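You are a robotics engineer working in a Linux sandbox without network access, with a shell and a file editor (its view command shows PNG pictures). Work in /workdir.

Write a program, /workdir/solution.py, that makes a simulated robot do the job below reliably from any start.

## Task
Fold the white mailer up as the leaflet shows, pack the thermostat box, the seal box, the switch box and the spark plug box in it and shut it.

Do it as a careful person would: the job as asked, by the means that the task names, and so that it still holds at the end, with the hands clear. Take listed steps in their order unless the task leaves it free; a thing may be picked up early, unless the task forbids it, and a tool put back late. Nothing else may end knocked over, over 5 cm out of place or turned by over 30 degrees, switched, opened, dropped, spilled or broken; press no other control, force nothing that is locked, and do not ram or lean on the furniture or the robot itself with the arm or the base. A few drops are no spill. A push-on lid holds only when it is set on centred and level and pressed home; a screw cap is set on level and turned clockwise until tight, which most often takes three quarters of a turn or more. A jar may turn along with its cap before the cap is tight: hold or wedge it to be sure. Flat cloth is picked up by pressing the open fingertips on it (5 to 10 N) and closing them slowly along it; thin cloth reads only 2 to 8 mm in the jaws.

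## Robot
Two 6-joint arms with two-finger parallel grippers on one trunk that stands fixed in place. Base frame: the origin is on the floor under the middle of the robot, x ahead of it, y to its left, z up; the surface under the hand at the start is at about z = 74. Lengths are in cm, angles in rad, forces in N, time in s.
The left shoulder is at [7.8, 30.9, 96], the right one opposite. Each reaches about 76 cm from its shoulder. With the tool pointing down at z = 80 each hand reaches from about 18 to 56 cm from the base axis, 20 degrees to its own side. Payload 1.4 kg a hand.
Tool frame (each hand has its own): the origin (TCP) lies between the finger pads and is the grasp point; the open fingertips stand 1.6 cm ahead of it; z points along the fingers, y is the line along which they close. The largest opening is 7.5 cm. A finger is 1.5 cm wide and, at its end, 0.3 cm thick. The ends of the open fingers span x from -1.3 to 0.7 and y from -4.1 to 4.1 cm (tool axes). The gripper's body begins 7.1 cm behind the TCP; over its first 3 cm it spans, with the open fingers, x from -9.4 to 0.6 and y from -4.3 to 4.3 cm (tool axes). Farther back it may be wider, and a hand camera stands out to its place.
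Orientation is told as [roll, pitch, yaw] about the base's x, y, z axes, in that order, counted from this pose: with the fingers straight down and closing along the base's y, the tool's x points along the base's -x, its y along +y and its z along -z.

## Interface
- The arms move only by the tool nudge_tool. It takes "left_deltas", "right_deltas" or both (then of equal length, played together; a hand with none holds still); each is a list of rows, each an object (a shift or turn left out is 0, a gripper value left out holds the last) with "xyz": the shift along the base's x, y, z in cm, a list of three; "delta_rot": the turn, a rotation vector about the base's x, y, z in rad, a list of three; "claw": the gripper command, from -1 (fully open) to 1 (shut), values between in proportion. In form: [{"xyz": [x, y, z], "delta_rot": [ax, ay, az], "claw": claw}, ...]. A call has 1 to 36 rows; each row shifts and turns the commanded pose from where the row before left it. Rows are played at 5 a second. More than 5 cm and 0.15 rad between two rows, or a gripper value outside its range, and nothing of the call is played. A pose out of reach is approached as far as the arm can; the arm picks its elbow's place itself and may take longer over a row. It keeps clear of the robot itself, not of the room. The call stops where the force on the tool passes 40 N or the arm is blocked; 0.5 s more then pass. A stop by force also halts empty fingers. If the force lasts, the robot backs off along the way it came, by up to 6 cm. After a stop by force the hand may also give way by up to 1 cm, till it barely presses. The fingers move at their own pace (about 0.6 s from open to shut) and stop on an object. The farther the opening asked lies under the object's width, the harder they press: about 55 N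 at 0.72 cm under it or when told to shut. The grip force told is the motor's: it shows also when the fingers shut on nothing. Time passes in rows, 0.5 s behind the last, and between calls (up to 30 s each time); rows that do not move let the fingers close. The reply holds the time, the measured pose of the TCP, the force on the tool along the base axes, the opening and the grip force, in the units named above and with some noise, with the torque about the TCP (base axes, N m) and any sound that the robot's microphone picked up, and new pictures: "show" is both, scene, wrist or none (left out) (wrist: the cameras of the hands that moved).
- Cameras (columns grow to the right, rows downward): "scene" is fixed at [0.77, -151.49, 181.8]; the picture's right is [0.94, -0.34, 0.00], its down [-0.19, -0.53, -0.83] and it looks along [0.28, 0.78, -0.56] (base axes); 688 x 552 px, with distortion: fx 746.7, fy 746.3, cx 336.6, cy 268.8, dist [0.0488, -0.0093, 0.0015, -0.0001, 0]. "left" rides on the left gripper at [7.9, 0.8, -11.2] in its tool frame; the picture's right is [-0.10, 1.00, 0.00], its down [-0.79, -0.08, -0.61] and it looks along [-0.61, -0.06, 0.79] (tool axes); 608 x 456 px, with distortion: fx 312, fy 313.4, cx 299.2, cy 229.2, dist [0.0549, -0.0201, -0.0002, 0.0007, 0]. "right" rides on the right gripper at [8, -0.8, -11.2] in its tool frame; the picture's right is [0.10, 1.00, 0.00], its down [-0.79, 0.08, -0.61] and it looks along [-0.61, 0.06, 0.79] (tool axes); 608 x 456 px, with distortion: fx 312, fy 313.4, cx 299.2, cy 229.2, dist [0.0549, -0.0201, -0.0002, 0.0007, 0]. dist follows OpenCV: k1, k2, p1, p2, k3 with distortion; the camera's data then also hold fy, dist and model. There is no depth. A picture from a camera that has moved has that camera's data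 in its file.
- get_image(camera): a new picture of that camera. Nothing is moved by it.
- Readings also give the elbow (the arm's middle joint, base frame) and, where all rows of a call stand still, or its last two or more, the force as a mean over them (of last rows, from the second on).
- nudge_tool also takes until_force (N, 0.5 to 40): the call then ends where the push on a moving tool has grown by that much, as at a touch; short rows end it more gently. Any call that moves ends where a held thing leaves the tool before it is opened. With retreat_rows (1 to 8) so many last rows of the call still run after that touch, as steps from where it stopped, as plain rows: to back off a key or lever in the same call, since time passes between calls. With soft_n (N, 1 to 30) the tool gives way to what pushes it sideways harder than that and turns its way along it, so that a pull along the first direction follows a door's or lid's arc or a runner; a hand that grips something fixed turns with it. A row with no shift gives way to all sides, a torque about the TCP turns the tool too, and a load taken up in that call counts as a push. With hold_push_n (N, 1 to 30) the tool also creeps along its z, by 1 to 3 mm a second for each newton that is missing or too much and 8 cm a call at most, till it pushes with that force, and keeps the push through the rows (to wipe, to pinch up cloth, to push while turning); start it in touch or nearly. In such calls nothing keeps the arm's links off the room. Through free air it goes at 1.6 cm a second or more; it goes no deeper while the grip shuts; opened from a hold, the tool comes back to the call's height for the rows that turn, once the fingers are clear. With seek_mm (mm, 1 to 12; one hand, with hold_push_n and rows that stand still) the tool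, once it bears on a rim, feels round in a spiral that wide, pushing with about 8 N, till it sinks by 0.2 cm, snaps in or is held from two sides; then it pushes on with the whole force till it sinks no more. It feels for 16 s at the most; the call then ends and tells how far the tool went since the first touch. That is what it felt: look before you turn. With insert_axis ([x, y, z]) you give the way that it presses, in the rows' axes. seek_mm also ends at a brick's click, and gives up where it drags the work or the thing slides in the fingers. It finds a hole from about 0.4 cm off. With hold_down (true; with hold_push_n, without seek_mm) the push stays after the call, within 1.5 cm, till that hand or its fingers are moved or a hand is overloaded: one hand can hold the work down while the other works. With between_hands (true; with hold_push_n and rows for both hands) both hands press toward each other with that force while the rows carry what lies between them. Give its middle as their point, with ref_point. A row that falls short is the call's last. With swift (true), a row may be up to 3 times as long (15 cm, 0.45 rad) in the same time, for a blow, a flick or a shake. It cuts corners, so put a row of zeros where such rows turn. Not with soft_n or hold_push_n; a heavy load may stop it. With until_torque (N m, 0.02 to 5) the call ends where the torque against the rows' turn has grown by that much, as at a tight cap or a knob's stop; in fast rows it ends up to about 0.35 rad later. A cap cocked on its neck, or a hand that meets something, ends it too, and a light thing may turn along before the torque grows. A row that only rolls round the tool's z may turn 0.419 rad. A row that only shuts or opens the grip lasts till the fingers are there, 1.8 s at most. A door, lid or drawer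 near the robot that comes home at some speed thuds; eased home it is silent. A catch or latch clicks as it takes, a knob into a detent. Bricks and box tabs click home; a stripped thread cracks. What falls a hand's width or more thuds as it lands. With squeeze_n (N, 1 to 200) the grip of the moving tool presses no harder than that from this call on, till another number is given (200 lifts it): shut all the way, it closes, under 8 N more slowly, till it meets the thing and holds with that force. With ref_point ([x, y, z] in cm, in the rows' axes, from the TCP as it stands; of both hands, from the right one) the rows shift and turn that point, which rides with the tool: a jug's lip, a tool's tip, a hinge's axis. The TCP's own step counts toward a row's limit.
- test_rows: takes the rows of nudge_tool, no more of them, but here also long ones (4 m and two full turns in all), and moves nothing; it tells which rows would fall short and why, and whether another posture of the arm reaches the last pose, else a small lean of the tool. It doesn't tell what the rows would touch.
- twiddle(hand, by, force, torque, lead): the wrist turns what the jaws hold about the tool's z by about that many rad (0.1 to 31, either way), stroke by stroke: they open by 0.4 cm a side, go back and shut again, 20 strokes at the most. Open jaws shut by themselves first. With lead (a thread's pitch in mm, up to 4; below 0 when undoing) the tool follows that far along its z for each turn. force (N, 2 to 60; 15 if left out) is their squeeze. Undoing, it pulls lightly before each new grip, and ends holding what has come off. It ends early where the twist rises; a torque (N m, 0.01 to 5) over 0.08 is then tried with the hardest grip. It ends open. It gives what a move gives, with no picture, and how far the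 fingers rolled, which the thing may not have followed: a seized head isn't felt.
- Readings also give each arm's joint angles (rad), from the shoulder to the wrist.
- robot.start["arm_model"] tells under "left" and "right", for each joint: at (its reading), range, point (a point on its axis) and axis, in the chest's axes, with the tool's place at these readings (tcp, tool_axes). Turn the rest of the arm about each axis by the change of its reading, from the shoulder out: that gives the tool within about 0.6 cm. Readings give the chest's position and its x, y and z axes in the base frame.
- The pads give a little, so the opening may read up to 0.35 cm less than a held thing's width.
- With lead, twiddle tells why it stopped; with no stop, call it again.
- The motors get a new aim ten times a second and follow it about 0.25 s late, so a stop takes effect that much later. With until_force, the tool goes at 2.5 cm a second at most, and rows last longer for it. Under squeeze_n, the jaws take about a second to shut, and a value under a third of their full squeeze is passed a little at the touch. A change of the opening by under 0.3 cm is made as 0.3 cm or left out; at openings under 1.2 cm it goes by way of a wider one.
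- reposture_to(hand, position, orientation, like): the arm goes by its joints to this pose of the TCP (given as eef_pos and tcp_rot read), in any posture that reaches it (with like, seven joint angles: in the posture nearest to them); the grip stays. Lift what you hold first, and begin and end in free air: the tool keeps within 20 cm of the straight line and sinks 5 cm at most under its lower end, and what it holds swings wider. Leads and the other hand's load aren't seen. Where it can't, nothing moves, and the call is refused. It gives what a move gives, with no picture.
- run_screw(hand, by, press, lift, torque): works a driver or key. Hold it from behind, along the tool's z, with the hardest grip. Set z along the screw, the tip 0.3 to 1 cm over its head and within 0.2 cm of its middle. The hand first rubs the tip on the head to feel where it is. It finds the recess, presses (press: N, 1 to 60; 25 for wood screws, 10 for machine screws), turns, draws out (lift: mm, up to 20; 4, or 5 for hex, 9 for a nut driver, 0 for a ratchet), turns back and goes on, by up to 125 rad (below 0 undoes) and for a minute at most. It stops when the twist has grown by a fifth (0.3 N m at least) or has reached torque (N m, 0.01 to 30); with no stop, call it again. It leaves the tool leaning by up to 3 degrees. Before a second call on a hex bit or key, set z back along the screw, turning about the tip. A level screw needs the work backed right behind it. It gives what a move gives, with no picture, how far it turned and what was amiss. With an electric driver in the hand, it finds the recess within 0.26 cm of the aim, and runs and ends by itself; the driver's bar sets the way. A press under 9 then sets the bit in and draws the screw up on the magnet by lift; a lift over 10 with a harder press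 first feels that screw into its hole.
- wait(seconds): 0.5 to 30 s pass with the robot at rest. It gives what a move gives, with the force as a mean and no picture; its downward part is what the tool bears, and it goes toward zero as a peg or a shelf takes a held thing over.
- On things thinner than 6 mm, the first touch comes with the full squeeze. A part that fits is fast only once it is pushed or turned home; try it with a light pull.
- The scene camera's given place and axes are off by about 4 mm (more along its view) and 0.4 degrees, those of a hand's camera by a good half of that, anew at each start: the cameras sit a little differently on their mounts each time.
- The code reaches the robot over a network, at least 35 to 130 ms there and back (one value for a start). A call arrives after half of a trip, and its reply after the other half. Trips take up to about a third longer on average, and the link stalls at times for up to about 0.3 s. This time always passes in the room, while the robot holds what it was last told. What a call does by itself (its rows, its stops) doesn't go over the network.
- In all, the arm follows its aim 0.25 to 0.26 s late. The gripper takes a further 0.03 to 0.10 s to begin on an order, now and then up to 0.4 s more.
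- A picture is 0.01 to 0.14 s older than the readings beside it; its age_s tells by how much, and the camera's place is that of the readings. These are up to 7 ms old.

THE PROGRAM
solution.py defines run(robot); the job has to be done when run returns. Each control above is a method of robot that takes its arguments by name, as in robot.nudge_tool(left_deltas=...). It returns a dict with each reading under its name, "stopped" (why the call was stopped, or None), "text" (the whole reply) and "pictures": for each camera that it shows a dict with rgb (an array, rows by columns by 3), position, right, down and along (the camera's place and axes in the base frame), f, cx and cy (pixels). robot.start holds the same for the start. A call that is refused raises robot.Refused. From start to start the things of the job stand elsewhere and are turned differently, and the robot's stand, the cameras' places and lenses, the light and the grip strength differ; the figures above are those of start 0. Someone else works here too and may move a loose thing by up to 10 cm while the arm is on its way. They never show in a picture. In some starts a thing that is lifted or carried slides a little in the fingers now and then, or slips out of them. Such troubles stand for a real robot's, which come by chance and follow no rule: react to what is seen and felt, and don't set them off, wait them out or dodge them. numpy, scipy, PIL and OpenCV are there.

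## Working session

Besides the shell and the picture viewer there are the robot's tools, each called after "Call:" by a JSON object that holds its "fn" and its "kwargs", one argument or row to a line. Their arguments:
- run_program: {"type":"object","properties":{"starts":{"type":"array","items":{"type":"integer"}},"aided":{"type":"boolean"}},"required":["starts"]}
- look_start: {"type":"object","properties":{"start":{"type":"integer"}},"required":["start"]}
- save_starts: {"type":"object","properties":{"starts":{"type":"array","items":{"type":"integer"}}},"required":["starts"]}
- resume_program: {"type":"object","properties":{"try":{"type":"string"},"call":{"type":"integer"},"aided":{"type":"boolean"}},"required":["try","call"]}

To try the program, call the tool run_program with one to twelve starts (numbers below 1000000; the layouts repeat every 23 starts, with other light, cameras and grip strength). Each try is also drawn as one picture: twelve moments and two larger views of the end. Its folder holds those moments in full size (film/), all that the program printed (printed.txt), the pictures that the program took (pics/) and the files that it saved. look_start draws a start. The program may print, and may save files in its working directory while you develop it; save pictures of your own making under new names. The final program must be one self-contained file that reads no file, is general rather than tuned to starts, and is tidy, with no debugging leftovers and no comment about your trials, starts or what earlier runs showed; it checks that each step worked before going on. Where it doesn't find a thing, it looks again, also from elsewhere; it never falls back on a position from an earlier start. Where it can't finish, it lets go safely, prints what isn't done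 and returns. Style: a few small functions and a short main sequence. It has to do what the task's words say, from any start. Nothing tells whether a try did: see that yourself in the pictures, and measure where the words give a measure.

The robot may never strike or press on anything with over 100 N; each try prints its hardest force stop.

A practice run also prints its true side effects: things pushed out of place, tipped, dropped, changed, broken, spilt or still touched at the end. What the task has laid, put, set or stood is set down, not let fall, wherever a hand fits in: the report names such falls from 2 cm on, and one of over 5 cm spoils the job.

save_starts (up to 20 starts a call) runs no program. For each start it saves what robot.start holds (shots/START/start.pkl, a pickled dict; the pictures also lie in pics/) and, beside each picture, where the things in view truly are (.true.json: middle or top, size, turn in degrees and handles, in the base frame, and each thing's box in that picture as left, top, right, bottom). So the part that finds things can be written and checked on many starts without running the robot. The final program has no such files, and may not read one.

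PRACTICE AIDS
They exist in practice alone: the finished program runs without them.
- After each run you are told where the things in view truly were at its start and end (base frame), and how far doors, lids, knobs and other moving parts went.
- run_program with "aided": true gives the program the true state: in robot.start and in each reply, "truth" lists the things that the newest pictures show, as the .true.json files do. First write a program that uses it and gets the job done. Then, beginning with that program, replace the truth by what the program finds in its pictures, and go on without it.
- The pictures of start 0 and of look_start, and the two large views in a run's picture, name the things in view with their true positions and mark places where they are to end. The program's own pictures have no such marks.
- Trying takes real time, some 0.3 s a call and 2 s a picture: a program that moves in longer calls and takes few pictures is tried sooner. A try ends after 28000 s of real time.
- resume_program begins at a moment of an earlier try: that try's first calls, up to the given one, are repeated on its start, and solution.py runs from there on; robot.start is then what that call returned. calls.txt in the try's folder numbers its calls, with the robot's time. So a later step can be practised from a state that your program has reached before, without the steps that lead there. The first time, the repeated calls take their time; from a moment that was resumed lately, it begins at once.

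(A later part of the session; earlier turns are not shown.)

```bash
cd /workdir && wc -l src/* && cat build && cat S && cat L && ls runs | tail -5
```

```text
  164 src/1_base.py
  291 src/2_arms.py
  322 src/3_see.py
  234 src/4_room.py
  285 src/5_fold.py
  135 src/6_pack.py
   63 src/7_main.py
 1494 total
#!/bin/bash
# ./build            -> prog.py only;  ./build final -> solution.py;  [CK=...] [STOP=name] ./build dev -> solution.py with dev wrapper
python3 - <<'PY'
import glob
open('prog.py','w').write('\n\n\n'.join(open(f).read().strip('\n') for f in sorted(glob.glob('src/[1-9]*.py')))+'\n')
PY
python3 -m py_compile prog.py || exit 1
[ "$1" = final ] && cp prog.py solution.py
if [ "$1" = dev ]; then cat prog.py dev.py $EXTRA > solution.py; echo "STOP='$STOP'" >> solution.py
python3 - <<'PY'
import os,pickle,base64,zlib
cks=os.environ.get('CK','').split()
if cks:
    ck=pickle.load(open(cks[0],'rb'));print('call',ck['n'])
    open('solution.py','a').write("RESUME='%s'\n"%base64.b64encode(zlib.compress(pickle.dumps(ck))).decode())
PY
python3 -m py_compile solution.py; fi
#!/bin/bash
# ./S run : summary of each start
for d in runs/$1_start*; do echo "== $d $(grep -o '^[0-9]* t[0-9]*' $d/log.txt | tail -1) peels $(grep -c 'peel:[0-9]*>wait' $d/log.txt) drags $(grep -c 'drag:[0-9]*>approach:[0-9]*>travel' $d/log.txt)"; grep -E '^(##|STUCK|NOT OK|  JUDGE|CRASH|END|STOPPED)|see . .* NO err|>>' $d/log.txt | grep -v "heard: click'\]$" | awk '/^##/{h=$0;next}{if(h)print h;h="";print}' | sed -E 's/ [LR]\([^|]*\|//; s/ cpu [0-9.]+//' | cut -c1-${W:-200} | head -${N:-14}; done
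#!/bin/bash
# ./L run start [from-pattern] [to-pattern] : compact log
f=runs/$1_start$2/log.txt
sed -n "/${3:-^}/,/${4:-ZZZZ}/p" $f | grep -v 'scan:\|settle:\|go_home' | sed -E 's/>(travel|grip|wait|rise|sweep|approach|slide_under):[0-9]+/>\1/g; s/(position|make_room|fold_side|fold_back|fold_front|pack|fetch|park|carry|fold_wing):[0-9]+>//g; s/ cpu [0-9.]+//; s/ \| +$//; s/ t[0-9]+ / /' | cut -c1-${W:-190}
052_start14
052_start9
053_start14
054_start14
055_start14
```

```bash
cd /workdir && cat src/6_pack* src/7_main*
```

```text
# ---------------------------------------------------------------- packing and shutting

def work_from(mailer, arm):
    """Let the tray's +x side be this arm's."""
    mailer.face(-arm.own[:3, 1])


def fetch(bot, mailer, box):
    """Take a box as it is to be held in the tray; one that lies awkwardly is first set down anew."""
    for _ in range(4):
        views = find(bot, [box])
        arm = nearest_arm(bot, box)
        holds = grasps(arm, mailer, box, [box.lean], box.period)
        if not holds:
            park(bot, mailer, box, views, lambda p: 100 * (abs(p[1]) < 27))
        elif pick(bot, arm, box, holds[0]):
            return arm
    raise Stuck(f'the {box.name} cannot be taken')


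def pack(bot, mailer, box):
    """Set a box down at its spot in the tray, on the side of the arm that brings it."""
    arm = fetch(bot, mailer, box)
    work_from(mailer, arm)
    entry, x, y, z = box.spot

    def at(*p):
        return Step(mailer.pose, V(*p), Rx(17) @ aim(180, box.lean) if box.lean < 30 else aim(90, box.lean))

    bot.travel({arm: at(21, -4, 5)}, speed=14)
    bot.move(arm, at(17, -4, 5), at(15, -4, 9.5), speed=10, free=True)
    mailer.touched(0.1)
    mailer.update(bot.view(arm))
    bot.move(arm, at(entry, -2, 9.5), at(entry, y - 0.5, 8), at(entry, y, z + 1.6), speed=10, free=True)
    bot.settle(arm)
    bot.move(arm, at(x, y, z + 1.4), at(x, y, z + 0.75 + 0.3 * (box.lean < 30)), speed=4)
    release(bot, arm)
    bot.move(arm, at(x, y - 1.5, 9), at(x + 6, -6, 12), speed=12, rest=0)
    mailer.touched(0.2)
    views = look(bot, mailer)
    inside = [tf(inv(mailer.pose), p) for view in views for p in box.patches(view, z + box.size[2])]
    return any(abs(x) < 8 and abs(y) < 5 for x, y, _ in inside)


def tuck_grip(mailer, out=1.6, tuck=None, lid=None, **options):
    """The fingers on both faces of the tuck flap, so far out from its crease."""
    angles = mailer.angle | {name: angle for name, angle in (('tuck', tuck), ('lid', lid)) if angle is not None}
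    slope = angles['back'] - 90 + angles['lid'] + angles['tuck']
    return Step(mailer.pose, tf(folded(angles)['tuck'], (2.5, 20.91 + out, 0.15)), Rx(slope) @ aim(180, 28), **options)


def take_tuck(bot, mailer, arm):
    work_from(mailer, arm)
    approach(bot, mailer, arm, lambda: tuck_grip(mailer, 9, w=5))
    bot.move(arm, tuck_grip(mailer), speed=7, free=True)
    bot.grip(arm, 0, squeeze=40)
    if not 0.1 < arm.opening < 0.6:
        raise Stuck('the tuck flap is not in the fingers')
    bot.move(arm, tuck_grip(mailer, push=(0, 0, -10), rows=3))
    mailer.touched(0.3)


def leave_tuck(bot, mailer, arm):
    work_from(mailer, arm)
    bot.move(arm, here(arm), rest=0)
    bot.grip(arm, 4)
    bot.move(arm, tuck_grip(mailer, 9), speed=12, rest=0)


def fold_wing(bot, mailer, arm):
    holder = bot.other(arm)
    take_tuck(bot, mailer, holder)
    work_from(mailer, arm)
    fold_in(bot, mailer, arm, '+wing', 16, lambda share: aim(168 - 38 * share, 62, 14 - 10 * share), -22, 162)
    leave_tuck(bot, mailer, holder)
    work_from(mailer, arm)
    look(bot, mailer, '+wing')
    return mailer.angle['+wing'] > 78


def fold_tuck(bot, mailer, arm):
    take_tuck(bot, mailer, arm)
    brace(bot, mailer, bot.other(arm))
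    bot.move(arm, *[tuck_grip(mailer, tuck=t, lid=-11 * t / 94, push=(0, 0, -4), twist=(14, 0, 0))
                    for t in (30, 45, 60, 75, 85, 94)], speed=10)
    bot.wait(2)
    mailer.expect({'tuck': 54, 'lid': 0}, 6)
    bot.move(arm, tuck_grip(mailer, tuck=75), tuck_grip(mailer), speed=12)
    leave_tuck(bot, mailer, arm)
    unbrace(bot, mailer, bot.other(arm))
    mailer.touched()
    look(bot, mailer, 'tuck')
    return mailer.angle['tuck'] > 40


def corner_grip(pose, lid, tuck, tilt, clear):
    """One fingertip on the tuck flap, the other just over the lid."""
    places = folded({'back': 90, 'lid': lid, 'tuck': tuck})
    p, across = tf(places['tuck'], (0, 24.5, 0)), Rx(tilt)[:, 1]
    span = -(tf(inv(places['lid']), p)[2] + clear) / (places['lid'][:3, 2] @ across)
    return Step(pose, p + span * across, Rx(tilt) @ aim(180, 28), Rx(lid) @ V(0, -2, 0), w=span, finger=-1)


def shut(bot, mailer, arm):
    """Bring the lid down with the tuck flap bent in, feed that behind the front wall and press."""
    other = bot.other(arm)
    work_from(mailer, arm)

    def pose():
        return mailer.pose @ frame([0, -0.4, -0.3])

    def first(z):
        return lifted(corner_grip(pose(), 0, max(mailer.angle['tuck'], 40), 0, 1.2), z)

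    def pads(y, z, tilt, width, press, finger=1):
        return Step(pose(), V(0, y, z), Rx(tilt) @ aim(180, 28), V(0, 0, -press), width, finger, rows=3)

    brace(bot, mailer, other)
    approach(bot, mailer, arm, lambda: first(4.5))
    bot.move(arm, first(2.8), first(1), speed=10, free=True)
    down = [corner_grip(pose(), *stage) for stage in (
        (1, 70, 0, 0.8), (4, 92, 0, 0.4), (9, 108, 3, 0.3), (22, 112, 10, 0.3), (38, 114, 17, 0.3),
        (50, 115, 22, 0.3), (58, 115, 24, 0.3))]
    feed = [pads(-4.2, 7.1, 20, 4.2, 2), pads(-4.4, 6.9, 17, 3.7, 3), pads(-5.9, 7, 8, 5.2, 3), pads(-6.5, 6, 3, 5.2, 4)]
    for step in down + feed:
        bot.firmly({arm: [step], other: [backstop(mailer, other, 5.8)]}, speed=5, squeeze_n=25)
    arm.bias = other.bias = np.zeros(6)
    presses = [pads(-1.3, 6.1, 3, 5.2, press, -1) for press in (8, 15, 15, 0)]
    bot.move(arm, *presses, lifted(presses[-1], 9), speed=4, squeeze_n=200)
    unbrace(bot, mailer, other)
    mailer.touched()
    mailer.expect({'lid': 90, 'tuck': 90}, 3)
    bot.wait(3)
    look(bot, mailer, 'lid', 'tuck')
    return mailer.angle['lid'] > 85 and mailer.angle['tuck'] > 75
# ---------------------------------------------------------------- the job

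def back_off(bot):
    """Put back a box that is held, let go of the card and draw both hands back along their fingers."""
    for arm in bot.arms:
        arm.bias = np.zeros(6)
        bot.move(arm, here(arm), rest=0)
        if arm.taken_at is not None:
            rise(bot, [arm], 9.5)
            set_down(bot, arm, arm.taken_at)
        elif arm.opening > 0.1:
            release(bot, arm, 2)
        tip = arm.tip(arm.goal)
        for back in (16, 12, 8, 4):
            away = Step(WORLD, tf(tip, [0, 0, -back]) + V(0, 0, back / 8), tip[:3, :3])
            if away.T[2, 3] < TABLE + 27 and arm.ik(away.T, arm.goal) is not None:
                bot.move(arm, away, speed=8, rest=0)
                break


def attempt(bot, mailer, step, *arguments):
    """Repeat a step until it tells that it worked."""
    trouble = 'it did not come out right'
    for _ in range(3):
        try:
            if step(bot, mailer, *arguments) in (None, True):
                return
        except Stuck as error:
            trouble = error
            back_off(bot)
            mailer.touched(1)
            look(bot, mailer)
    raise Stuck(trouble)


def other_side(bot, mailer):
    mailer.face(-mailer.pose[:3, 0])


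def job(bot):
    thermostat, switch, seal, plug = boxes = [
        Box('thermostat box', (5.6, 5.2, 2.6), lambda blue, green: blue > 0.45, (3.4, 3.4, 0.5, 0.3)),
        Box('switch box', (5.8, 3.2, 2.6), lambda blue, green: (green < -0.14) & (blue < -0.1), (3, 3, 0.5, 0.3)),
        Box('seal box', (6, 4, 1.8), lambda blue, green: (green > 0.13) & (blue > 0), (4.4, 4.4, 0.5, 2.9)),
        Box('spark plug box', (8.5, 2.3, 2.3), lambda blue, green: (blue < -0.25) & (green > 0.06), (2.9, 2.3, 0.5, 2.9), 20)]
    return [('find the mailer', survey), ('make room', position, boxes),
            ('fold the back wall', fold_back), ('fold the front wall', fold_front),
            ('fold the first side', fold_side), ('turn to the other side', other_side), ('fold the second side', fold_side),
            *[(f'pack the {box.name}', pack, box) for box in boxes],
            ('fold the left wing', fold_wing, bot.left), ('fold the right wing', fold_wing, bot.right),
            ('fold the tuck flap', fold_tuck, bot.left), ('shut the lid', shut, bot.left)]


def run(robot):
    bot = Bot(robot)
    mailer = Mailer(bot.arms)
    steps = job(bot)
    try:
        while steps:
            attempt(bot, mailer, *steps[0][1:])
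            steps.pop(0)
    except (Stuck, robot.Refused) as error:
        print(f'Stopped: {error}. Not done:', ', '.join(step[0] for step in steps))
```

Call:
{"fn": "resume_program", "kwargs": {
  "try": "055_start14",
  "call": 644,
  "aided": true
}}

```text
start 14: the program ran to its end; ended at 1074 s after 46 calls; force stops 0; side effects: none; picture: runs/056_start14/film.png
truly, at the start (base frame, cm): white mailer middle [49.8, 8.1, 74.1], turned 179.0 degrees; thermostat box middle [64.9, 26.3, 75.3], turned -122.0 degrees; white mailer inside top [49.8, 7.7, 74.3], turned 179.0 degrees; seal box middle [46.7, 40.5, 74.9], turned 47.0 degrees; switch box middle [53.3, -39.1, 75.3], turned -143.0 degrees; spark plug box middle [57.4, -27.2, 75.1], turned -175.0 degrees; white mailer right inner wall middle [31.6, 8.6, 74.1], turned to -0.0 degrees (shut 90.0, open 0.0); white mailer right wall top middle [34.8, 8.5, 74.1], turned to -0.0 degrees (shut 90.0, open 0.0); white mailer right front ear middle [39.2, 16.3, 74.1], turned to -0.0 degrees (shut 90.0, open 0.0); white mailer right outer wall middle [38.0, 8.4, 74.1], turned to -0.0 degrees (shut 90.0, open 0.0); white mailer right back ear middle [38.8, 0.5, 74.1], turned to 0.0 degrees (shut 90.0, open 0.0); white mailer front wall middle [50.0, 16.1, 74.1], turned to 0.0 degrees (shut 90.0, open 0.0); white mailer right lid wing middle [39.6, -7.6, 74.1], turned to 0.0 degrees (shut 90.0, open 0.0); white mailer back wall middle [49.6, 0.0, 74.1], turned to -0.0 degrees (shut 90.0, open 0.0); white mailer lid middle [49.4, -7.8, 74.1], turned to -0.0 degrees (shut 90.0, open 0.0); white mailer left front ear middle [60.7, 15.8, 74.1], turned to -0.0 degrees (shut 90.0, open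 0.0)
truly, at the end (base frame, cm): white mailer middle [39.8, -0.7, 74.1], turned -92.0 degrees; thermostat box middle [41.0, 2.4, 75.6], turned 176.0 degrees; white mailer inside top [40.2, -0.7, 74.3], turned -92.0 degrees; seal box middle [41.1, 3.9, 77.8], turned -22.0 degrees; switch box middle [41.0, -3.8, 75.6], turned 178.0 degrees; spark plug box middle [40.7, -3.8, 78.0], turned -92.0 degrees; white mailer right lid wing middle [42.8, -8.6, 85.0], turned to 85.8 degrees (shut 90.0, open 0.0); white mailer left lid wing middle [43.4, 6.6, 85.0], turned to 96.9 degrees (shut 90.0, open 0.0); white mailer tuck flap middle [43.1, -0.8, 91.1], turned to 63.9 degrees (shut 90.0, open 0.0); white mailer right wall top middle [39.5, -9.2, 80.0], turned to 79.7 degrees (shut 90.0, open 0.0); white mailer left wall top middle [40.2, 7.9, 80.0], turned to 82.8 degrees (shut 90.0, open 0.0); white mailer right outer wall middle [39.5, -9.5, 77.1], turned to 89.6 degrees (shut 90.0, open 0.0); white mailer right inner wall middle [39.5, -8.8, 77.3], turned to 99.5 degrees (shut 90.0, open 0.0); white mailer left outer wall middle [40.2, 8.2, 77.1], turned to 89.6 degrees (shut 90.0, open 0.0); white mailer left inner wall middle [40.2, 7.5, 77.2], turned to 96.4 degrees (shut 90.0, open 0.0); white mailer lid middle [45.2, -0.9, 84.9], turned to -1.6 degrees (shut 90.0, open 0.0)
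truly, parts that move: white mailer right inner wall turns from 90 (shut) to 0 (open) degrees: -0 at the start, -0 to 99.5 on the way, 99.5 at the end; white mailer right wall top turns from 90 (shut) to 0 (open) degrees: -0 at the start, -0 to 79.7 on the way, 79.7 at the end; white mailer right front ear turns from 90 (shut) to 0 (open) degrees: -0 at the start, -0 to 89.5 on the way, 89.5 at the end; white mailer right outer wall turns from 90 (shut) to 0 (open) degrees: -0 at the start, -0 to 89.6 on the way, 89.6 at the end; white mailer right back ear turns from 90 (shut) to 0 (open) degrees: 0 at the start, 0 to 0 on the way, 0 at the end; white mailer front wall turns from 90 (shut) to 0 (open) degrees: 0 at the start, 0 to 90.6 on the way, 90.6 at the end; white mailer right lid wing turns from 90 (shut) to 0 (open) degrees: 0 at the start, -5.6 to 148.4 on the way, 85.8 at the end; white mailer back wall turns from 90 (shut) to 0 (open) degrees: -0 at the start, -0 to 90.7 on the way, 89.6 at the end
```

```bash
cd /workdir && cat src/1_base.py src/2_arms.py
```

```text
"""Fold the white mailer, pack the four boxes in it and shut it.

The hand cameras follow the mailer's outline, which also tells the errors of both arms.
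Each wall is folded well past upright, since the card springs back, while the other hand
holds the work. Lengths are in cm, forces in N, and angles in degrees except at the joints.
"""
import itertools
import re

import cv2
import numpy as np
from scipy.linalg import block_diag
from scipy.spatial.transform import Rotation

D = np.pi / 180
TABLE = 74.0


class Stuck(Exception):
    """A step could not be carried through."""


# ---------------------------------------------------------------- geometry

def V(*values):
    return np.array(values, float)


def rotation(vector):
    return cv2.Rodrigues(np.asarray(vector, float))[0]


def rotvec(R):
    return Rotation.from_matrix(R).as_rotvec()


def Rx(angle):
    return rotation([angle * D, 0, 0])


def Ry(angle):
    return rotation([0, angle * D, 0])


def Rz(angle):
    return rotation([0, 0, angle * D])


def frame(p=(0, 0, 0), R=np.eye(3)):
    T = np.eye(4)
    T[:3, :3], T[:3, 3] = R, p
    return T


def inv(T):
    return frame(-T[:3, :3].T @ T[:3, 3], T[:3, :3].T)


def tf(T, points):
    return np.asarray(points, float) @ T[:3, :3].T + T[:3, 3]


def planar(x, y, yaw):
    return frame([x, y, TABLE], Rz(yaw))


def about(p, R):
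    """The turn R about the point p."""
    return frame(p, R) @ frame(-V(*p))


def between(A, B, share):
    turn = rotation(share * rotvec(B[:3, :3] @ A[:3, :3].T))
    return frame(A[:3, 3] * (1 - share) + B[:3, 3] * share, turn @ A[:3, :3])


def gap(A, B):
    """Distance and angle (rad) between two poses."""
    return np.linalg.norm(A[:3, 3] - B[:3, 3]), np.linalg.norm(rotvec(B[:3, :3] @ A[:3, :3].T))


def polar(angle, radius):
    return V(radius * np.cos(angle * D), 0, radius * np.sin(angle * D))


def wrap(angle):
    return (angle + 180) % 360 - 180


def handedness(T):
    return np.sign(np.linalg.det(T))


WORLD = np.eye(4)
FLOOR = planar(0, 0, 0)
MIRROR = np.diag([-1., 1, 1, 1])
DOWN = np.diag([-1., 1, -1])


def aim(heading, lean, spin=0):
    """Tool axes for fingers that lean from straight down towards a heading."""
    return Rz(heading) @ Ry(-lean) @ Rz(spin) @ DOWN


# ---------------------------------------------------------------- the mailer's shape

def symmetric(half):
    return half + [(-x, y) for x, y in half[::-1]]


def blank():
    """Panels of the flat blank: parent, a point of the crease, heading from it, outline.

    The origin is the middle of the bottom and y points to the lid. Of the paired panels,
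    those on the +x side begin with '+'.
    """
    panels = {
        'bottom': (None, (0, 0), 0, symmetric([(8.83, -5.15), (8.83, 5.15)])),
        'front': ('bottom', (0, -5.15), -90, symmetric([(8.49, -10.85), (8.49, -5.15)])),
        'back': ('bottom', (0, 5.15), 90, symmetric([(8.49, 5.15), (8.49, 10.95)])),
        'lid': ('back', (0, 10.95), 90, symmetric([(7.72, 10.95), (7.72, 20.91)])),
        'tuck': ('lid', (0, 20.91), 90, symmetric(
            [(7.35, 20.91), (7.35, 23.8), (7.04, 24.95), (6.2, 25.8), (5.03, 26.1)]))}
    ear = [(8.49, 5.4), (12.9, 5.4), (13.3, 5.85), (13.3, 9.13), (10.85, 10.55), (8.49, 10.72)]
    wing = [(7.72, 11.2), (8.9, 11.42), (10, 12.03), (11.1, 13.1), (12.7, 15.42), (12.7, 18.5),
            (7.72, 20.15)]
    for side, sign in (('+', 1), ('-', -1)):
        for name, parent, outline in (
                ('front ear', 'front', [(x, -y) for x, y in ear]),
                ('back ear', 'back', ear),
                ('outer', 'bottom', [(8.83, -5.24), (14.64, -5.24), (14.64, 5.24), (8.83, 5.24)]),
                ('top', side + 'outer', [(14.64, -4.8), (15.32, -4.8), (15.32, 4.8), (14.64, 4.8)]),
                ('inner', side + 'top', [(15.32, -4.8), (20.95, -4.55), (20.95, 4.55), (15.32, 4.8)]),
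                ('wing', 'lid', wing)):
            outline = [(sign * x, y) for x, y in outline]
            panels[side + name] = (parent, (outline[0][0], 0), 90 - 90 * sign, outline)
    return panels


PANELS = blank()
FLAPS = list(PANELS)[1:]
THICK = 0.3
HINGES = {name: frame([*p, THICK / 2], Rz(heading)) for name, (_, p, heading, _) in PANELS.items()}


def folded(angles):
    """For each panel, where its points in the flat blank go at these crease angles."""
    places = {'bottom': WORLD}
    for name in FLAPS:
        fold = HINGES[name] @ frame(R=Ry(-angles.get(name, 0))) @ inv(HINGES[name])
        places[name] = places[PANELS[name][0]] @ fold
    return places


def crease(name, places):
    """Frame on a crease: x runs out along the unfolded flap, z the way it folds."""
    return places[PANELS[name][0]] @ HINGES[name]


def carried_by(name):
    """A flap and all panels that turn with it."""
    return [name] + [n for child in FLAPS if PANELS[child][0] == name for n in carried_by(child)]


# ---------------------------------------------------------------- the arms

JOINTS = [0, 1, 3, 4, 5, 6]
STIFFNESS = 100 * V(80, 80, 80, 10, 10, 10)  # N cm / rad
TIP = V(0.15, 0, 1.6)
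OPEN = 7.5


def camera_frame(picture):
    axes = np.array([picture['right'], picture['down'], picture['along']]).T
    return frame(picture['position'], Rotation.from_matrix(axes).as_matrix())


class Arm:
    """Kinematics of one arm, with its errors, its softness and its friction."""

    def __init__(self, start, name):
        model = start['arm_model'][name]
        chest = frame(start['chest position'], np.array(start['chest axes']).T)
        self.name = name
        self.own = FLOOR @ np.diag([1, 1 if name == 'right' else -1, 1, 1])  # the arm is at -y
        self.at = np.array(model['at'])[JOINTS]
        self.low, self.high = np.array(model['range'])[JOINTS].T
        self.points = tf(chest, np.array(model['point'])[JOINTS])
        self.axes = np.array(model['axis'])[JOINTS] @ chest[:3, :3].T
        self.axes /= np.linalg.norm(self.axes, axis=1)[:, None]
        tool = Rotation.from_matrix(chest[:3, :3] @ np.array(model['tool_axes']).T).as_matrix()
        self.tool = frame(tf(chest, model['tcp']), tool)
        self.mount = inv(self.tool) @ camera_frame(start['pictures'][name])
        self.errors = np.zeros((4, 6))  # joint offsets, sag, backlash, camera mount
        self.friction = np.array([[-7, -26, -15, -18, -13, -13], [5, 19, 16, 10, 12, 11]]) / 1000
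        self.q = self.goal = self.ordered = self.at  # joints as read, as wanted and as commanded
        self.backlash = self.running = self.travelled = self.bias = self.wrench = np.zeros(6)
        self.command, self.claw, self.load = self.tool, -1.0, 0.0
        self.opening, self.in_step, self.table_tint = OPEN, True, None
        self.taken_at = None  # where the box in the fingers was taken

    def chain(self, q):
        """Tool pose, and a point and the axis of each joint."""
        R, t, points, axes = np.eye(3), np.zeros(3), [], []
        for point, axis, angle in zip(self.points, self.axes, q - self.at):
            points.append(R @ point + t)
            axes.append(R @ axis)
            turn = rotation(axis * angle)
            t, R = t + R @ (point - turn @ point), R @ turn
        return frame(t, R) @ self.tool, np.array(points), np.array(axes)

    def error_terms(self, q):
        """What a unit of offset, of sag and of backlash adds to each joint angle."""
        T, P, A = self.chain(q)
        centres = np.array([(P[1] + P[2]) / 2, (P[2] + P[3]) / 2, *P[3:], tf(T, [-4, 0, -9])])
        masses = V(1.2, 0.9, 0.35, 0.4, 0.4, 0.6) * (V(2, 3, 3, 4, 5, 6) > np.arange(6)[:, None])
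        levers = (masses @ centres - masses.sum(1)[:, None] * P) / 100
        torques = 9.81 * (A[:, 1] * levers[:, 0] - A[:, 0] * levers[:, 1])
        return np.array([np.ones(6), torques, self.backlash]) / 1000

    def tip(self, q):
        """True pose of the point between the fingertips."""
        return self.chain(q + (self.errors[:3] * self.error_terms(q)).sum(0))[0] @ frame(TIP)

    def jacobian(self, q):
        T, points, axes = self.chain(q)
        return np.vstack([np.cross(axes, tf(T, TIP) - points).T, axes.T])

    def compliance(self):
        J = self.jacobian(self.q)[:3]
        return (J / STIFFNESS) @ J.T

    def ik(self, T, q, rounds=60):
        """Joint angles near q that bring the fingertips to T, or None."""
        weights = V(0.05, 0.05, 0.05, 1, 1, 1)
        for _ in range(rounds):
            now = self.tip(q)
            error = np.r_[T[:3, 3] - now[:3, 3], rotvec(T[:3, :3] @ now[:3, :3].T)] * weights
            if np.abs(error).max() < 2e-4:
                break
            J = self.jacobian(q) * weights[:, None]
            step = J.T @ np.linalg.solve(J @ J.T + 2e-4 * np.eye(6), error)
            q = np.clip(q + step * min(1, 0.4 / np.abs(step).max()), self.low + 0.04, self.high - 0.04)
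        return q if np.abs(error).max() < 0.015 else None

    def solve(self, T):
        bearing = -self.bearing(T[:3, 3]) * D
        for seed in [self.goal] + [V(bearing, 0.5, 1.4, 1, 1.57, roll) for roll in (0, -1.6, 1.6)]:
            q = self.ik(T, seed, 30)
            if q is not None:
                return q
        return None

    def bearing(self, p):
        return np.arctan2(p[1] - self.points[0, 1], p[0] - self.points[0, 0]) / D

    def read(self, reply):
        q = np.array(reply[self.name + '_joint angles'])[JOINTS]
        self.backlash = np.clip(self.backlash + (q - self.q) / 0.004, -1, 1)
        self.q, self.opening = q, reply[self.name + '_opening']

    def order(self, q, wrench):
        """The command that holds the soft joints at q against their friction and a load."""
        back, forth = self.friction
        lag = (forth + back + self.running * (forth - back)) / 2
        spring = self.jacobian(q).T @ wrench / STIFFNESS
        return np.clip(q + lag + spring + self.bias, self.low + 0.005, self.high - 0.005)

    def learn_friction(self):
        for j in np.flatnonzero((np.abs(self.travelled) > 0.004) & (np.abs(self.running) == 1)):
            way = int(self.running[j] > 0), j
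            self.friction[way] += 0.6 * np.clip(self.ordered[j] - self.q[j] - self.friction[way], -0.01, 0.01)


def claw(width):
    return float(np.clip(1 - 2 * width / OPEN, -1, 1))


class Step:
    """A pose of the fingertips and what they press with, in a frame that may be mirrored.

    finger (1 or -1) puts that one pad at p; ask is an opening to order in place of w;
    along is the direction in which the arm's own, adapted load acts.
    """

    def __init__(self, base, p, R, push=(0, 0, 0), w=None, finger=0, ask=None, rows=1,
                 twist=(0, 0, 0), along=(0, 0, 0)):
        hand, axes = handedness(base), base[:3, :3]
        pad = R @ V(0, finger * (w or 0) / 2, 0)
        self.T = base @ frame(p - pad, R) @ np.diag([1, hand, 1, 1])
        self.wrench = np.r_[axes @ push, hand * axes @ (np.cross(pad, push) + twist)]
        self.w, self.rows, self.along = w if ask is None else ask, rows, axes @ along


def lifted(step, dz):
    return Step(WORLD, step.T[:3, 3] + V(0, 0, dz), step.T[:3, :3], w=step.w)


def here(arm, **options):
    T = arm.tip(arm.goal)
    return Step(WORLD, T[:3, 3], T[:3, :3], **options)


class Bot:
    """Plays fingertip paths on the two arms."""

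    def __init__(self, robot):
        self.robot = robot
        self.left, self.right = self.arms = [Arm(robot.start, name) for name in ('left', 'right')]
        self.heard = ''
        self.take(robot.start)

    def other(self, arm):
        return self.left if arm is self.right else self.right

    def take(self, reply):
        self.reply = reply
        self.heard += ' '.join(re.findall(r'heard:.*', reply['text']))
        for arm in self.arms:
            arm.read(reply)

    def travel(self, goals, speed=18):
        """Go through free air by the joints."""
        plans = {}
        for arm, step in goals.items():
            q = arm.solve(step.T)
            if q is None:
                raise Stuck('a pose is out of reach')
            self.regain(arm)
            rows = max(gap(arm.tip(arm.goal), step.T)[0] / speed / 0.2, np.abs(q - arm.goal).max() / 0.12)
            end = np.r_[q, step.wrench, arm.claw if step.w is None else claw(step.w)]
            plans[arm] = np.linspace(np.r_[arm.goal, arm.wrench, arm.claw], end, int(rows) + 3)
        self.play(plans)

    def regain(self, arm):
        """A stop leaves the commanded pose only roughly known: set it anew."""
        if not arm.in_step:
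            self.take(self.robot.reposture_to(
                hand=arm.name, position=list(arm.command[:3, 3]), like=self.reply[arm.name + '_joint angles'],
                orientation=list(Rotation.from_matrix(arm.command[:3, :3] @ DOWN).as_euler('xyz'))))
            arm.in_step = True

    def plan(self, arm, steps, speed):
        """Rows of joint angles, wrench and claw along straight lines."""
        T, q = arm.tip(arm.goal), arm.goal
        rows = [np.r_[q, arm.wrench, arm.claw]]
        for step in steps:
            distance, angle = gap(T, step.T)
            count = max(step.rows, int(np.ceil(max(distance, angle * 22) / (speed * 0.2))))
            first = rows[-1][6:]
            last = np.r_[step.wrench + np.r_[arm.load * step.along, 0, 0, 0],
                         first[-1] if step.w is None else claw(step.w)]
            for share in np.arange(1, count + 1) / count:
                q = arm.ik(between(T, step.T, share), q)
                if q is None:
                    raise Stuck('a pose is out of reach')
                rows.append(np.r_[q, first + (last - first) * share])
            T = step.T
        return np.array(rows)

    def both(self, moves, speed=3, **options):
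        self.play({arm: self.plan(arm, steps, speed) for arm, steps in moves.items()}, **options)

    def move(self, arm, *steps, free=False, **options):
        """free tells that nothing is touched, so what the arm lags is friction."""
        self.both({arm: steps}, **options)
        if free:
            arm.learn_friction()

    def firmly(self, moves, most=10, **options):
        """Move, and make up for what the arms gave way with up to so many newtons."""
        self.both(moves, **options)
        for arm in moves:
            bias = arm.bias + 0.8 * (arm.goal - arm.q)
            force = np.linalg.solve(arm.compliance(), arm.jacobian(arm.q)[:3] @ bias)
            arm.bias = bias * most / max(most, np.linalg.norm(force))

    def play(self, plans, rest=1, **options):
        count = max(len(plan) for plan in plans.values())
        orders = {}
        for arm, plan in plans.items():
            times = np.linspace(0, len(plan) - 1, count)
            plan = np.stack([np.interp(times, np.arange(len(plan)), column) for column in plan.T], 1)
            Q, rows = plan[:, :6], []
            for k in range(1, count):
                change = np.clip((Q[min(k + 1, count - 1)] - Q[k - 1]) / 0.0015, -1, 1)
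                arm.running = np.clip(arm.running + change, -1, 1)
                rows.append((arm.order(Q[k], plan[k, 6:12]), plan[k, 12]))
            orders[arm] = rows + rows[-1:] * rest
            arm.goal, arm.travelled, arm.wrench = Q[-1], Q[-1] - Q[max(0, count - 5)], plan[-1, 6:12]
            arm.ordered, arm.claw = rows[-1]
        self.send(orders, **options)

    def send(self, orders, **options):
        """Turn joint commands into calls of at most 36 rows."""
        done, count = 0, len(next(iter(orders.values())))
        while done < count:
            rows, sources = {arm: [] for arm in orders}, []
            while done < count:
                poses = {arm: arm.chain(order[done][0])[0] for arm, order in orders.items()}
                parts = 1 + int(max(np.max(V(*gap(arm.command, T)) / V(4.8, 0.145)) for arm, T in poses.items()))
                if len(sources) + parts > 36:
                    break
                for arm, T in poses.items():
                    rows[arm] += parts * [{
                        'xyz': list((T - arm.command)[:3, 3] / parts), 'claw': float(orders[arm][done][1]),
                        'delta_rot': list(rotvec(T[:3, :3] @ arm.command[:3, :3].T) / parts)}]
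                    arm.command = T
                sources += parts * [done]
                done += 1
            self.take(self.robot.nudge_tool(**{arm.name + '_deltas': rows[arm] for arm in rows}, **options))
            if self.reply['stopped'] or 'out of reach' in self.reply['text']:
                done = sources[self.stopped_row() - 1]
                for arm in self.arms:
                    orders.setdefault(arm, count * [(arm.ordered, arm.claw)])

    def stopped_row(self):
        """Take over the poses after a stop; only card slipping off the fingers is harmless."""
        why = self.reply['stopped'] or 'the arm fell short'
        for arm in self.arms:
            turn = Rotation.from_euler('xyz', self.reply[arm.name + '_tcp_rot']).as_matrix()
            arm.command, arm.in_step = frame(self.reply[arm.name + '_eef_pos'], turn @ DOWN), False
        slipped = 'left the tool' in why
        if slipped and not any(arm.taken_at for arm in self.arms):
            return int(re.search(r'row (\d+)', why).group(1))
        for arm in self.arms:
            arm.taken_at = None if slipped else arm.taken_at
            arm.goal = arm.ordered = arm.q
            arm.wrench = arm.bias = np.zeros(6)
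        raise Stuck(why)

    def settle(self, arm):
        """Nudge the joints that friction has left short of their goal."""
        for _ in range(4):
            error = arm.goal - arm.q
            short = np.abs(error) > V(1.5, 1.5, 2.5, 5, 5, 10) / 1000
            if not short.any():
                return
            arm.running = np.where(short, np.sign(error), 0)
            arm.ordered = arm.order(np.where(short, arm.goal, arm.q), arm.wrench)
            self.send({arm: 3 * [(arm.ordered, arm.claw)]})
            for j in np.flatnonzero(short):
                arm.friction[int(error[j] > 0), j] += 0.7 * np.clip(arm.goal[j] - arm.q[j], -0.01, 0.01)

    def grip(self, arm, width, squeeze=200):
        arm.claw = claw(width)
        self.send({arm: 2 * [(arm.ordered, arm.claw)]}, squeeze_n=squeeze)

    def wait(self, seconds):
        self.take(self.robot.wait(seconds=seconds))

    def view(self, arm):
        return View(arm, self.robot.get_image(camera=arm.name)['pictures'][arm.name])
```

```bash
cd /workdir && W=230 ./L 056 14 | head -70; tail -3 runs/056_start14/printed.txt | cut -c1-300
```

```text
## 14 shut the lid (call 644)
645 shut:1418>brace:1201>travel R(-16.4 7.2 5.9)e(-0.4 0.4 -0.1)F(1 -5 0)o0.00 | M(40.7 -0.3 -93 z0.1 t0) thermo(41.7 2.6 178 z1.6 t0) seal(41.8 4.0 -4 z3.8 t0) switch(41.7 -3.4 178 z1.6 t0) spark(41.4 -3.5 -92 z4.0 t0) Rw=86 Lw=9
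646 shut:1418>brace:1202 R(0.4 5.6 2.5)e(0.4 -0.3 -0.5)F(2 7 -2)o0.00
647 shut:1419>approach>travel L(0.2 3.8 21.9)e(0.2 -0.2 -0.5)F(3 -6 -2)o4.20
648   see l shut:1419>approach 0.66 ok err(0.28 0.20 0.1) sd 0.20 lid 2/-3
649 shut:1420 L(-0.1 4.1 19.6)e(-0.1 0.1 0.6)F(-3 6 2)o3.90
650 shut:1426 L(0.1 2.3 17.4)e(0.1 -1.1 0.5)F(-2 7 2)o4.20 R(0.3 5.9 2.2)e(0.3 0.1 -0.8)F(2 7 -3)o0.00 | T=71 Lid=4 
651 shut:1426 L(0.0 2.0 16.0)e(0.0 -0.6 0.7)F(-1 5 4)o4.20 R(0.3 5.8 2.9)e(0.3 0.0 -0.1)F(1 6 -2)o0.00 | T=86 
652 shut:1426 L(0.0 2.3 15.8)e(0.0 0.4 1.8)F(1 3 9)o3.91 R(0.2 5.9 2.9)e(0.2 0.1 -0.1)F(-0 2 -2)o0.00 | T=93 
653 shut:1426 L(-0.1 2.8 15.2)e(-0.1 2.5 2.4)F(3 1 11)o3.93 R(-0.9 6.1 3.0)e(-0.9 0.3 0.0)F(0 1 -2)o0.00 | T=110 Lid=-0 
654 shut:1426 L(-0.1 2.1 14.8)e(-0.1 3.4 3.8)F(7 -1 15)o3.95 R(-0.5 5.9 3.1)e(-0.5 0.1 0.1)F(-1 -1 0)o0.00 | T=115 Lid=5 
655 shut:1426 L(-0.4 2.0 14.3)e(-0.4 4.0 4.9)F(8 -2 16)o4.34 R(0.7 5.8 3.3)e(0.7 0.0 0.3)F(-1 -1 -1)o0.00 | T=122 
656 shut:1426 L(-0.7 3.8 13.8)e(-0.7 6.1 5.5)F(7 1 19)o4.56 R(0.6 5.9 3.2)e(0.6 0.1 0.2)F(1 4 -0)o0.00 | T=139 Lid=-5 
657 shut:1426 L(-0.6 3.6 13.4)e(-0.6 6.2 5.9)F(9 -1 21)o4.41 R(0.2 6.0 3.2)e(0.2 0.2 0.2)F(2 5 -1)o0.00
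658 shut:1426 L(-1.4 3.9 14.8)e(-1.4 7.0 7.7)F(-0 -1 4)o3.74 R(-0.8 5.9 2.8)e(-0.8 0.1 -0.2)F(0 -1 1)o0.00 | M(40.5 -0.8 -93 z0.2 t0) thermo(41.6 2.1 177 z1.6 t0) seal(41.7 3.5 -4 z3.8 t0) switch(41.6 -3.9 177 z1.6 t0) spark(41.3 
STUCK shut:1426>stopped_row:430 stopped in row 4 (left hand): the arm was blocked (hand on something outside); the commanded pose is now the measured one
659 back_off:1444 L(-1.3 4.2 14.7)e(0.1 0.3 -0.1)F(4 -4 4)o3.74 |  >>['stops so far: 1']
660 back_off:1449>release:900>grip L(-1.4 4.1 14.3)e(-0.0 0.2 -0.5)F(3 -3 2)o5.75 | T=139 Lid=0 >>['stops so far: 1']
661 back_off:1454 L(4.4 -2.4 24.7)e(-0.5 -0.0 0.3)F(-2 2 1)o5.75 |  >>['stops so far: 1']
662 back_off:1444 R(-0.9 5.9 2.7)e(-0.1 -0.0 -0.1)F(1 5 -1)o0.00 |  >>['stops so far: 1']
663 back_off:1454 R(-10.7 8.3 10.3)e(-0.4 -0.1 -0.9)F(-1 -5 -1)o0.00 | T=80 >>['stops so far: 1']
664 look:810>travel>regain:338 |  >>['stops so far: 1']
665 look:810>travel>regain:338 |  >>['stops so far: 1']
666 look:810>travel L(21.8 -8.1 24.8)e(0.1 -0.1 -0.2)F(-0 -4 -2)o0.00 R(-21.8 -5.7 24.8)e(0.4 0.1 -0.2)F(1 2 2)o0.00 |  >>['stops so far: 1']
667   see l look:812 0.45/0.38 ok err(0.05 0.46 0.5) sd 0.66 tuck 50/80
668   see r look:812 0.71 ok err(0.16 0.29 -0.3) sd 0.17 tuck 50/80
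669 shut:1418>brace:1201>travel R(-16.5 6.9 5.6)e(-0.5 0.1 -0.4)F(0 -6 0)o0.00 |  >>['stops so far: 1']
670 shut:1418>brace:1202 R(0.2 5.4 2.2)e(0.2 -0.5 -0.8)F(1 6 -1)o0.00 | M(40.2 -0.7 -93 z0.1 t0) thermo(41.3 2.2 177 z1.6 t0) seal(41.4 3.6 -5 z3.8 t0) switch(41.3 -3.8 177 z1.6 t0) spark(41.0 -3.9 -93 z4.0 t0) >>['stops so far: 1
671 shut:1419>approach>travel L(0.4 3.7 22.2)e(0.4 -0.4 -0.3)F(4 -5 -3)o4.00 |  >>['stops so far: 1']
672   see l shut:1419>approach 0.81 ok err(0.51 0.38 -0.5) sd 0.18 tuck 69/80
673 shut:1420 L(0.2 3.9 18.6)e(0.2 0.1 0.5)F(-2 6 2)o4.71 |  >>['stops so far: 1']
674 shut:1426 L(0.2 2.2 16.7)e(0.2 -1.2 -0.2)F(-2 6 2)o4.30 R(0.2 5.6 2.1)e(0.2 -0.2 -0.9)F(1 7 -2)o0.00 |  >>['stops so far: 1']
675 shut:1426 L(0.1 2.2 16.3)e(0.1 -0.3 0.9)F(-0 4 3)o4.29 R(0.1 5.7 2.6)e(0.1 -0.1 -0.4)F(1 0 -2)o0.00 | T=88 >>['stops so far: 1']
676 shut:1426 L(0.1 2.9 15.9)e(0.1 1.0 1.8)F(1 3 8)o3.99 R(-0.3 5.8 3.0)e(-0.3 0.0 -0.0)F(0 1 -1)o0.00 | T=99 >>['stops so far: 1']
677 shut:1426 L(-0.0 2.6 15.3)e(-0.0 2.4 2.5)F(3 2 11)o4.02 R(-0.2 6.0 3.5)e(-0.2 0.2 0.5)F(0 -1 -1)o0.00 | T=109 >>['stops so far: 1']
678 shut:1426 L(-1.0 1.4 14.1)e(-1.0 2.7 3.1)F(4 -1 12)o4.02 R(-0.1 6.2 3.5)e(-0.1 0.4 0.5)F(1 -0 -1)o0.00 | T=128 >>['stops so far: 1']
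679 shut:1426 L(1.0 -5.4 6.5)e(1.0 -3.5 -2.9)F(-1 2 2)o4.29 R(-0.0 6.1 3.5)e(-0.0 0.3 0.5)F(0 -0 -1)o0.00 |  >>['stops so far: 1']
680 shut:1426 L(0.7 -3.5 6.1)e(0.7 -1.3 -2.2)F(-0 0 2)o4.60 R(0.6 5.9 3.5)e(0.6 0.1 0.5)F(-1 3 -1)o0.00 |  >>['stops so far: 1']
681 shut:1426 L(0.6 -3.0 6.5)e(0.6 -0.4 -1.0)F(2 -4 0)o4.32 R(0.5 6.0 3.4)e(0.5 0.2 0.4)F(0 3 -1)o0.00 | M(40.7 -0.9 -93 z0.2 t1) thermo(41.7 2.1 177 z1.6 t1) seal(41.8 3.4 -4 z3.8 t1) switch(41.7 -4.0 177 z1.6 t1) spark(41.4 -4.0
682 shut:1426 L(0.1 -2.3 7.5)e(0.1 0.7 0.3)F(3 -2 0)o3.72 R(0.4 5.9 3.1)e(0.4 0.1 0.1)F(1 4 -1)o0.00 | T=80 >>['stops so far: 1']
683 shut:1426 L(-0.0 -3.3 7.2)e(-0.0 0.5 0.1)F(3 -3 -1)o5.23 R(0.0 5.7 2.9)e(0.0 -0.1 -0.1)F(1 3 1)o0.00 | M(40.2 -0.8 -93 z0.1 t0) thermo(41.2 2.1 177 z1.6 t0) seal(41.3 3.5 -4 z3.8 t0) switch(41.2 -3.9 177 z1.6 t0) spark(40.9 -3
684 shut:1426 L(0.3 -4.1 5.5)e(0.3 0.2 -0.4)F(3 -3 1)o5.23 R(-1.1 5.7 2.9)e(-1.1 -0.1 -0.1)F(0 -3 2)o0.00 |  >>['stops so far: 1']
685 shut:1429 L(0.2 -4.2 14.8)e(0.2 0.1 0.1)F(0 -0 -3)o5.23 | M(39.8 -0.7 -92 z0.1 t0) thermo(41.0 2.4 176 z1.6 t0) seal(41.1 3.9 -22 z3.8 t0) T=64 >>['stops so far: 1']
686 shut:1430>unbrace:1206 R(-15.0 7.0 6.2)e(-0.0 0.2 -0.8)F(-1 -0 -2)o0.00 |  >>['stops so far: 1']
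687 shut:1433>wait |  >>['stops so far: 1']
688 shut:1434>look:810>travel L(21.9 -8.2 25.3)e(0.0 -0.1 0.3)F(-1 -0 -2)o0.00 R(-21.6 -5.6 25.2)e(0.4 -0.2 0.2)F(1 3 2)o0.00 |  >>['stops so far: 1']
689   see l shut:1434>look:812 0.38/0.36 NO err(0.91 0.38 -1.5) sd 0.73 lid 90/-2 tuck 90/64
690   see r shut:1434>look:812 0.75 ok err(0.35 0.35 -0.5) sd 0.21 lid 90/-2 tuck 90/64
END
```

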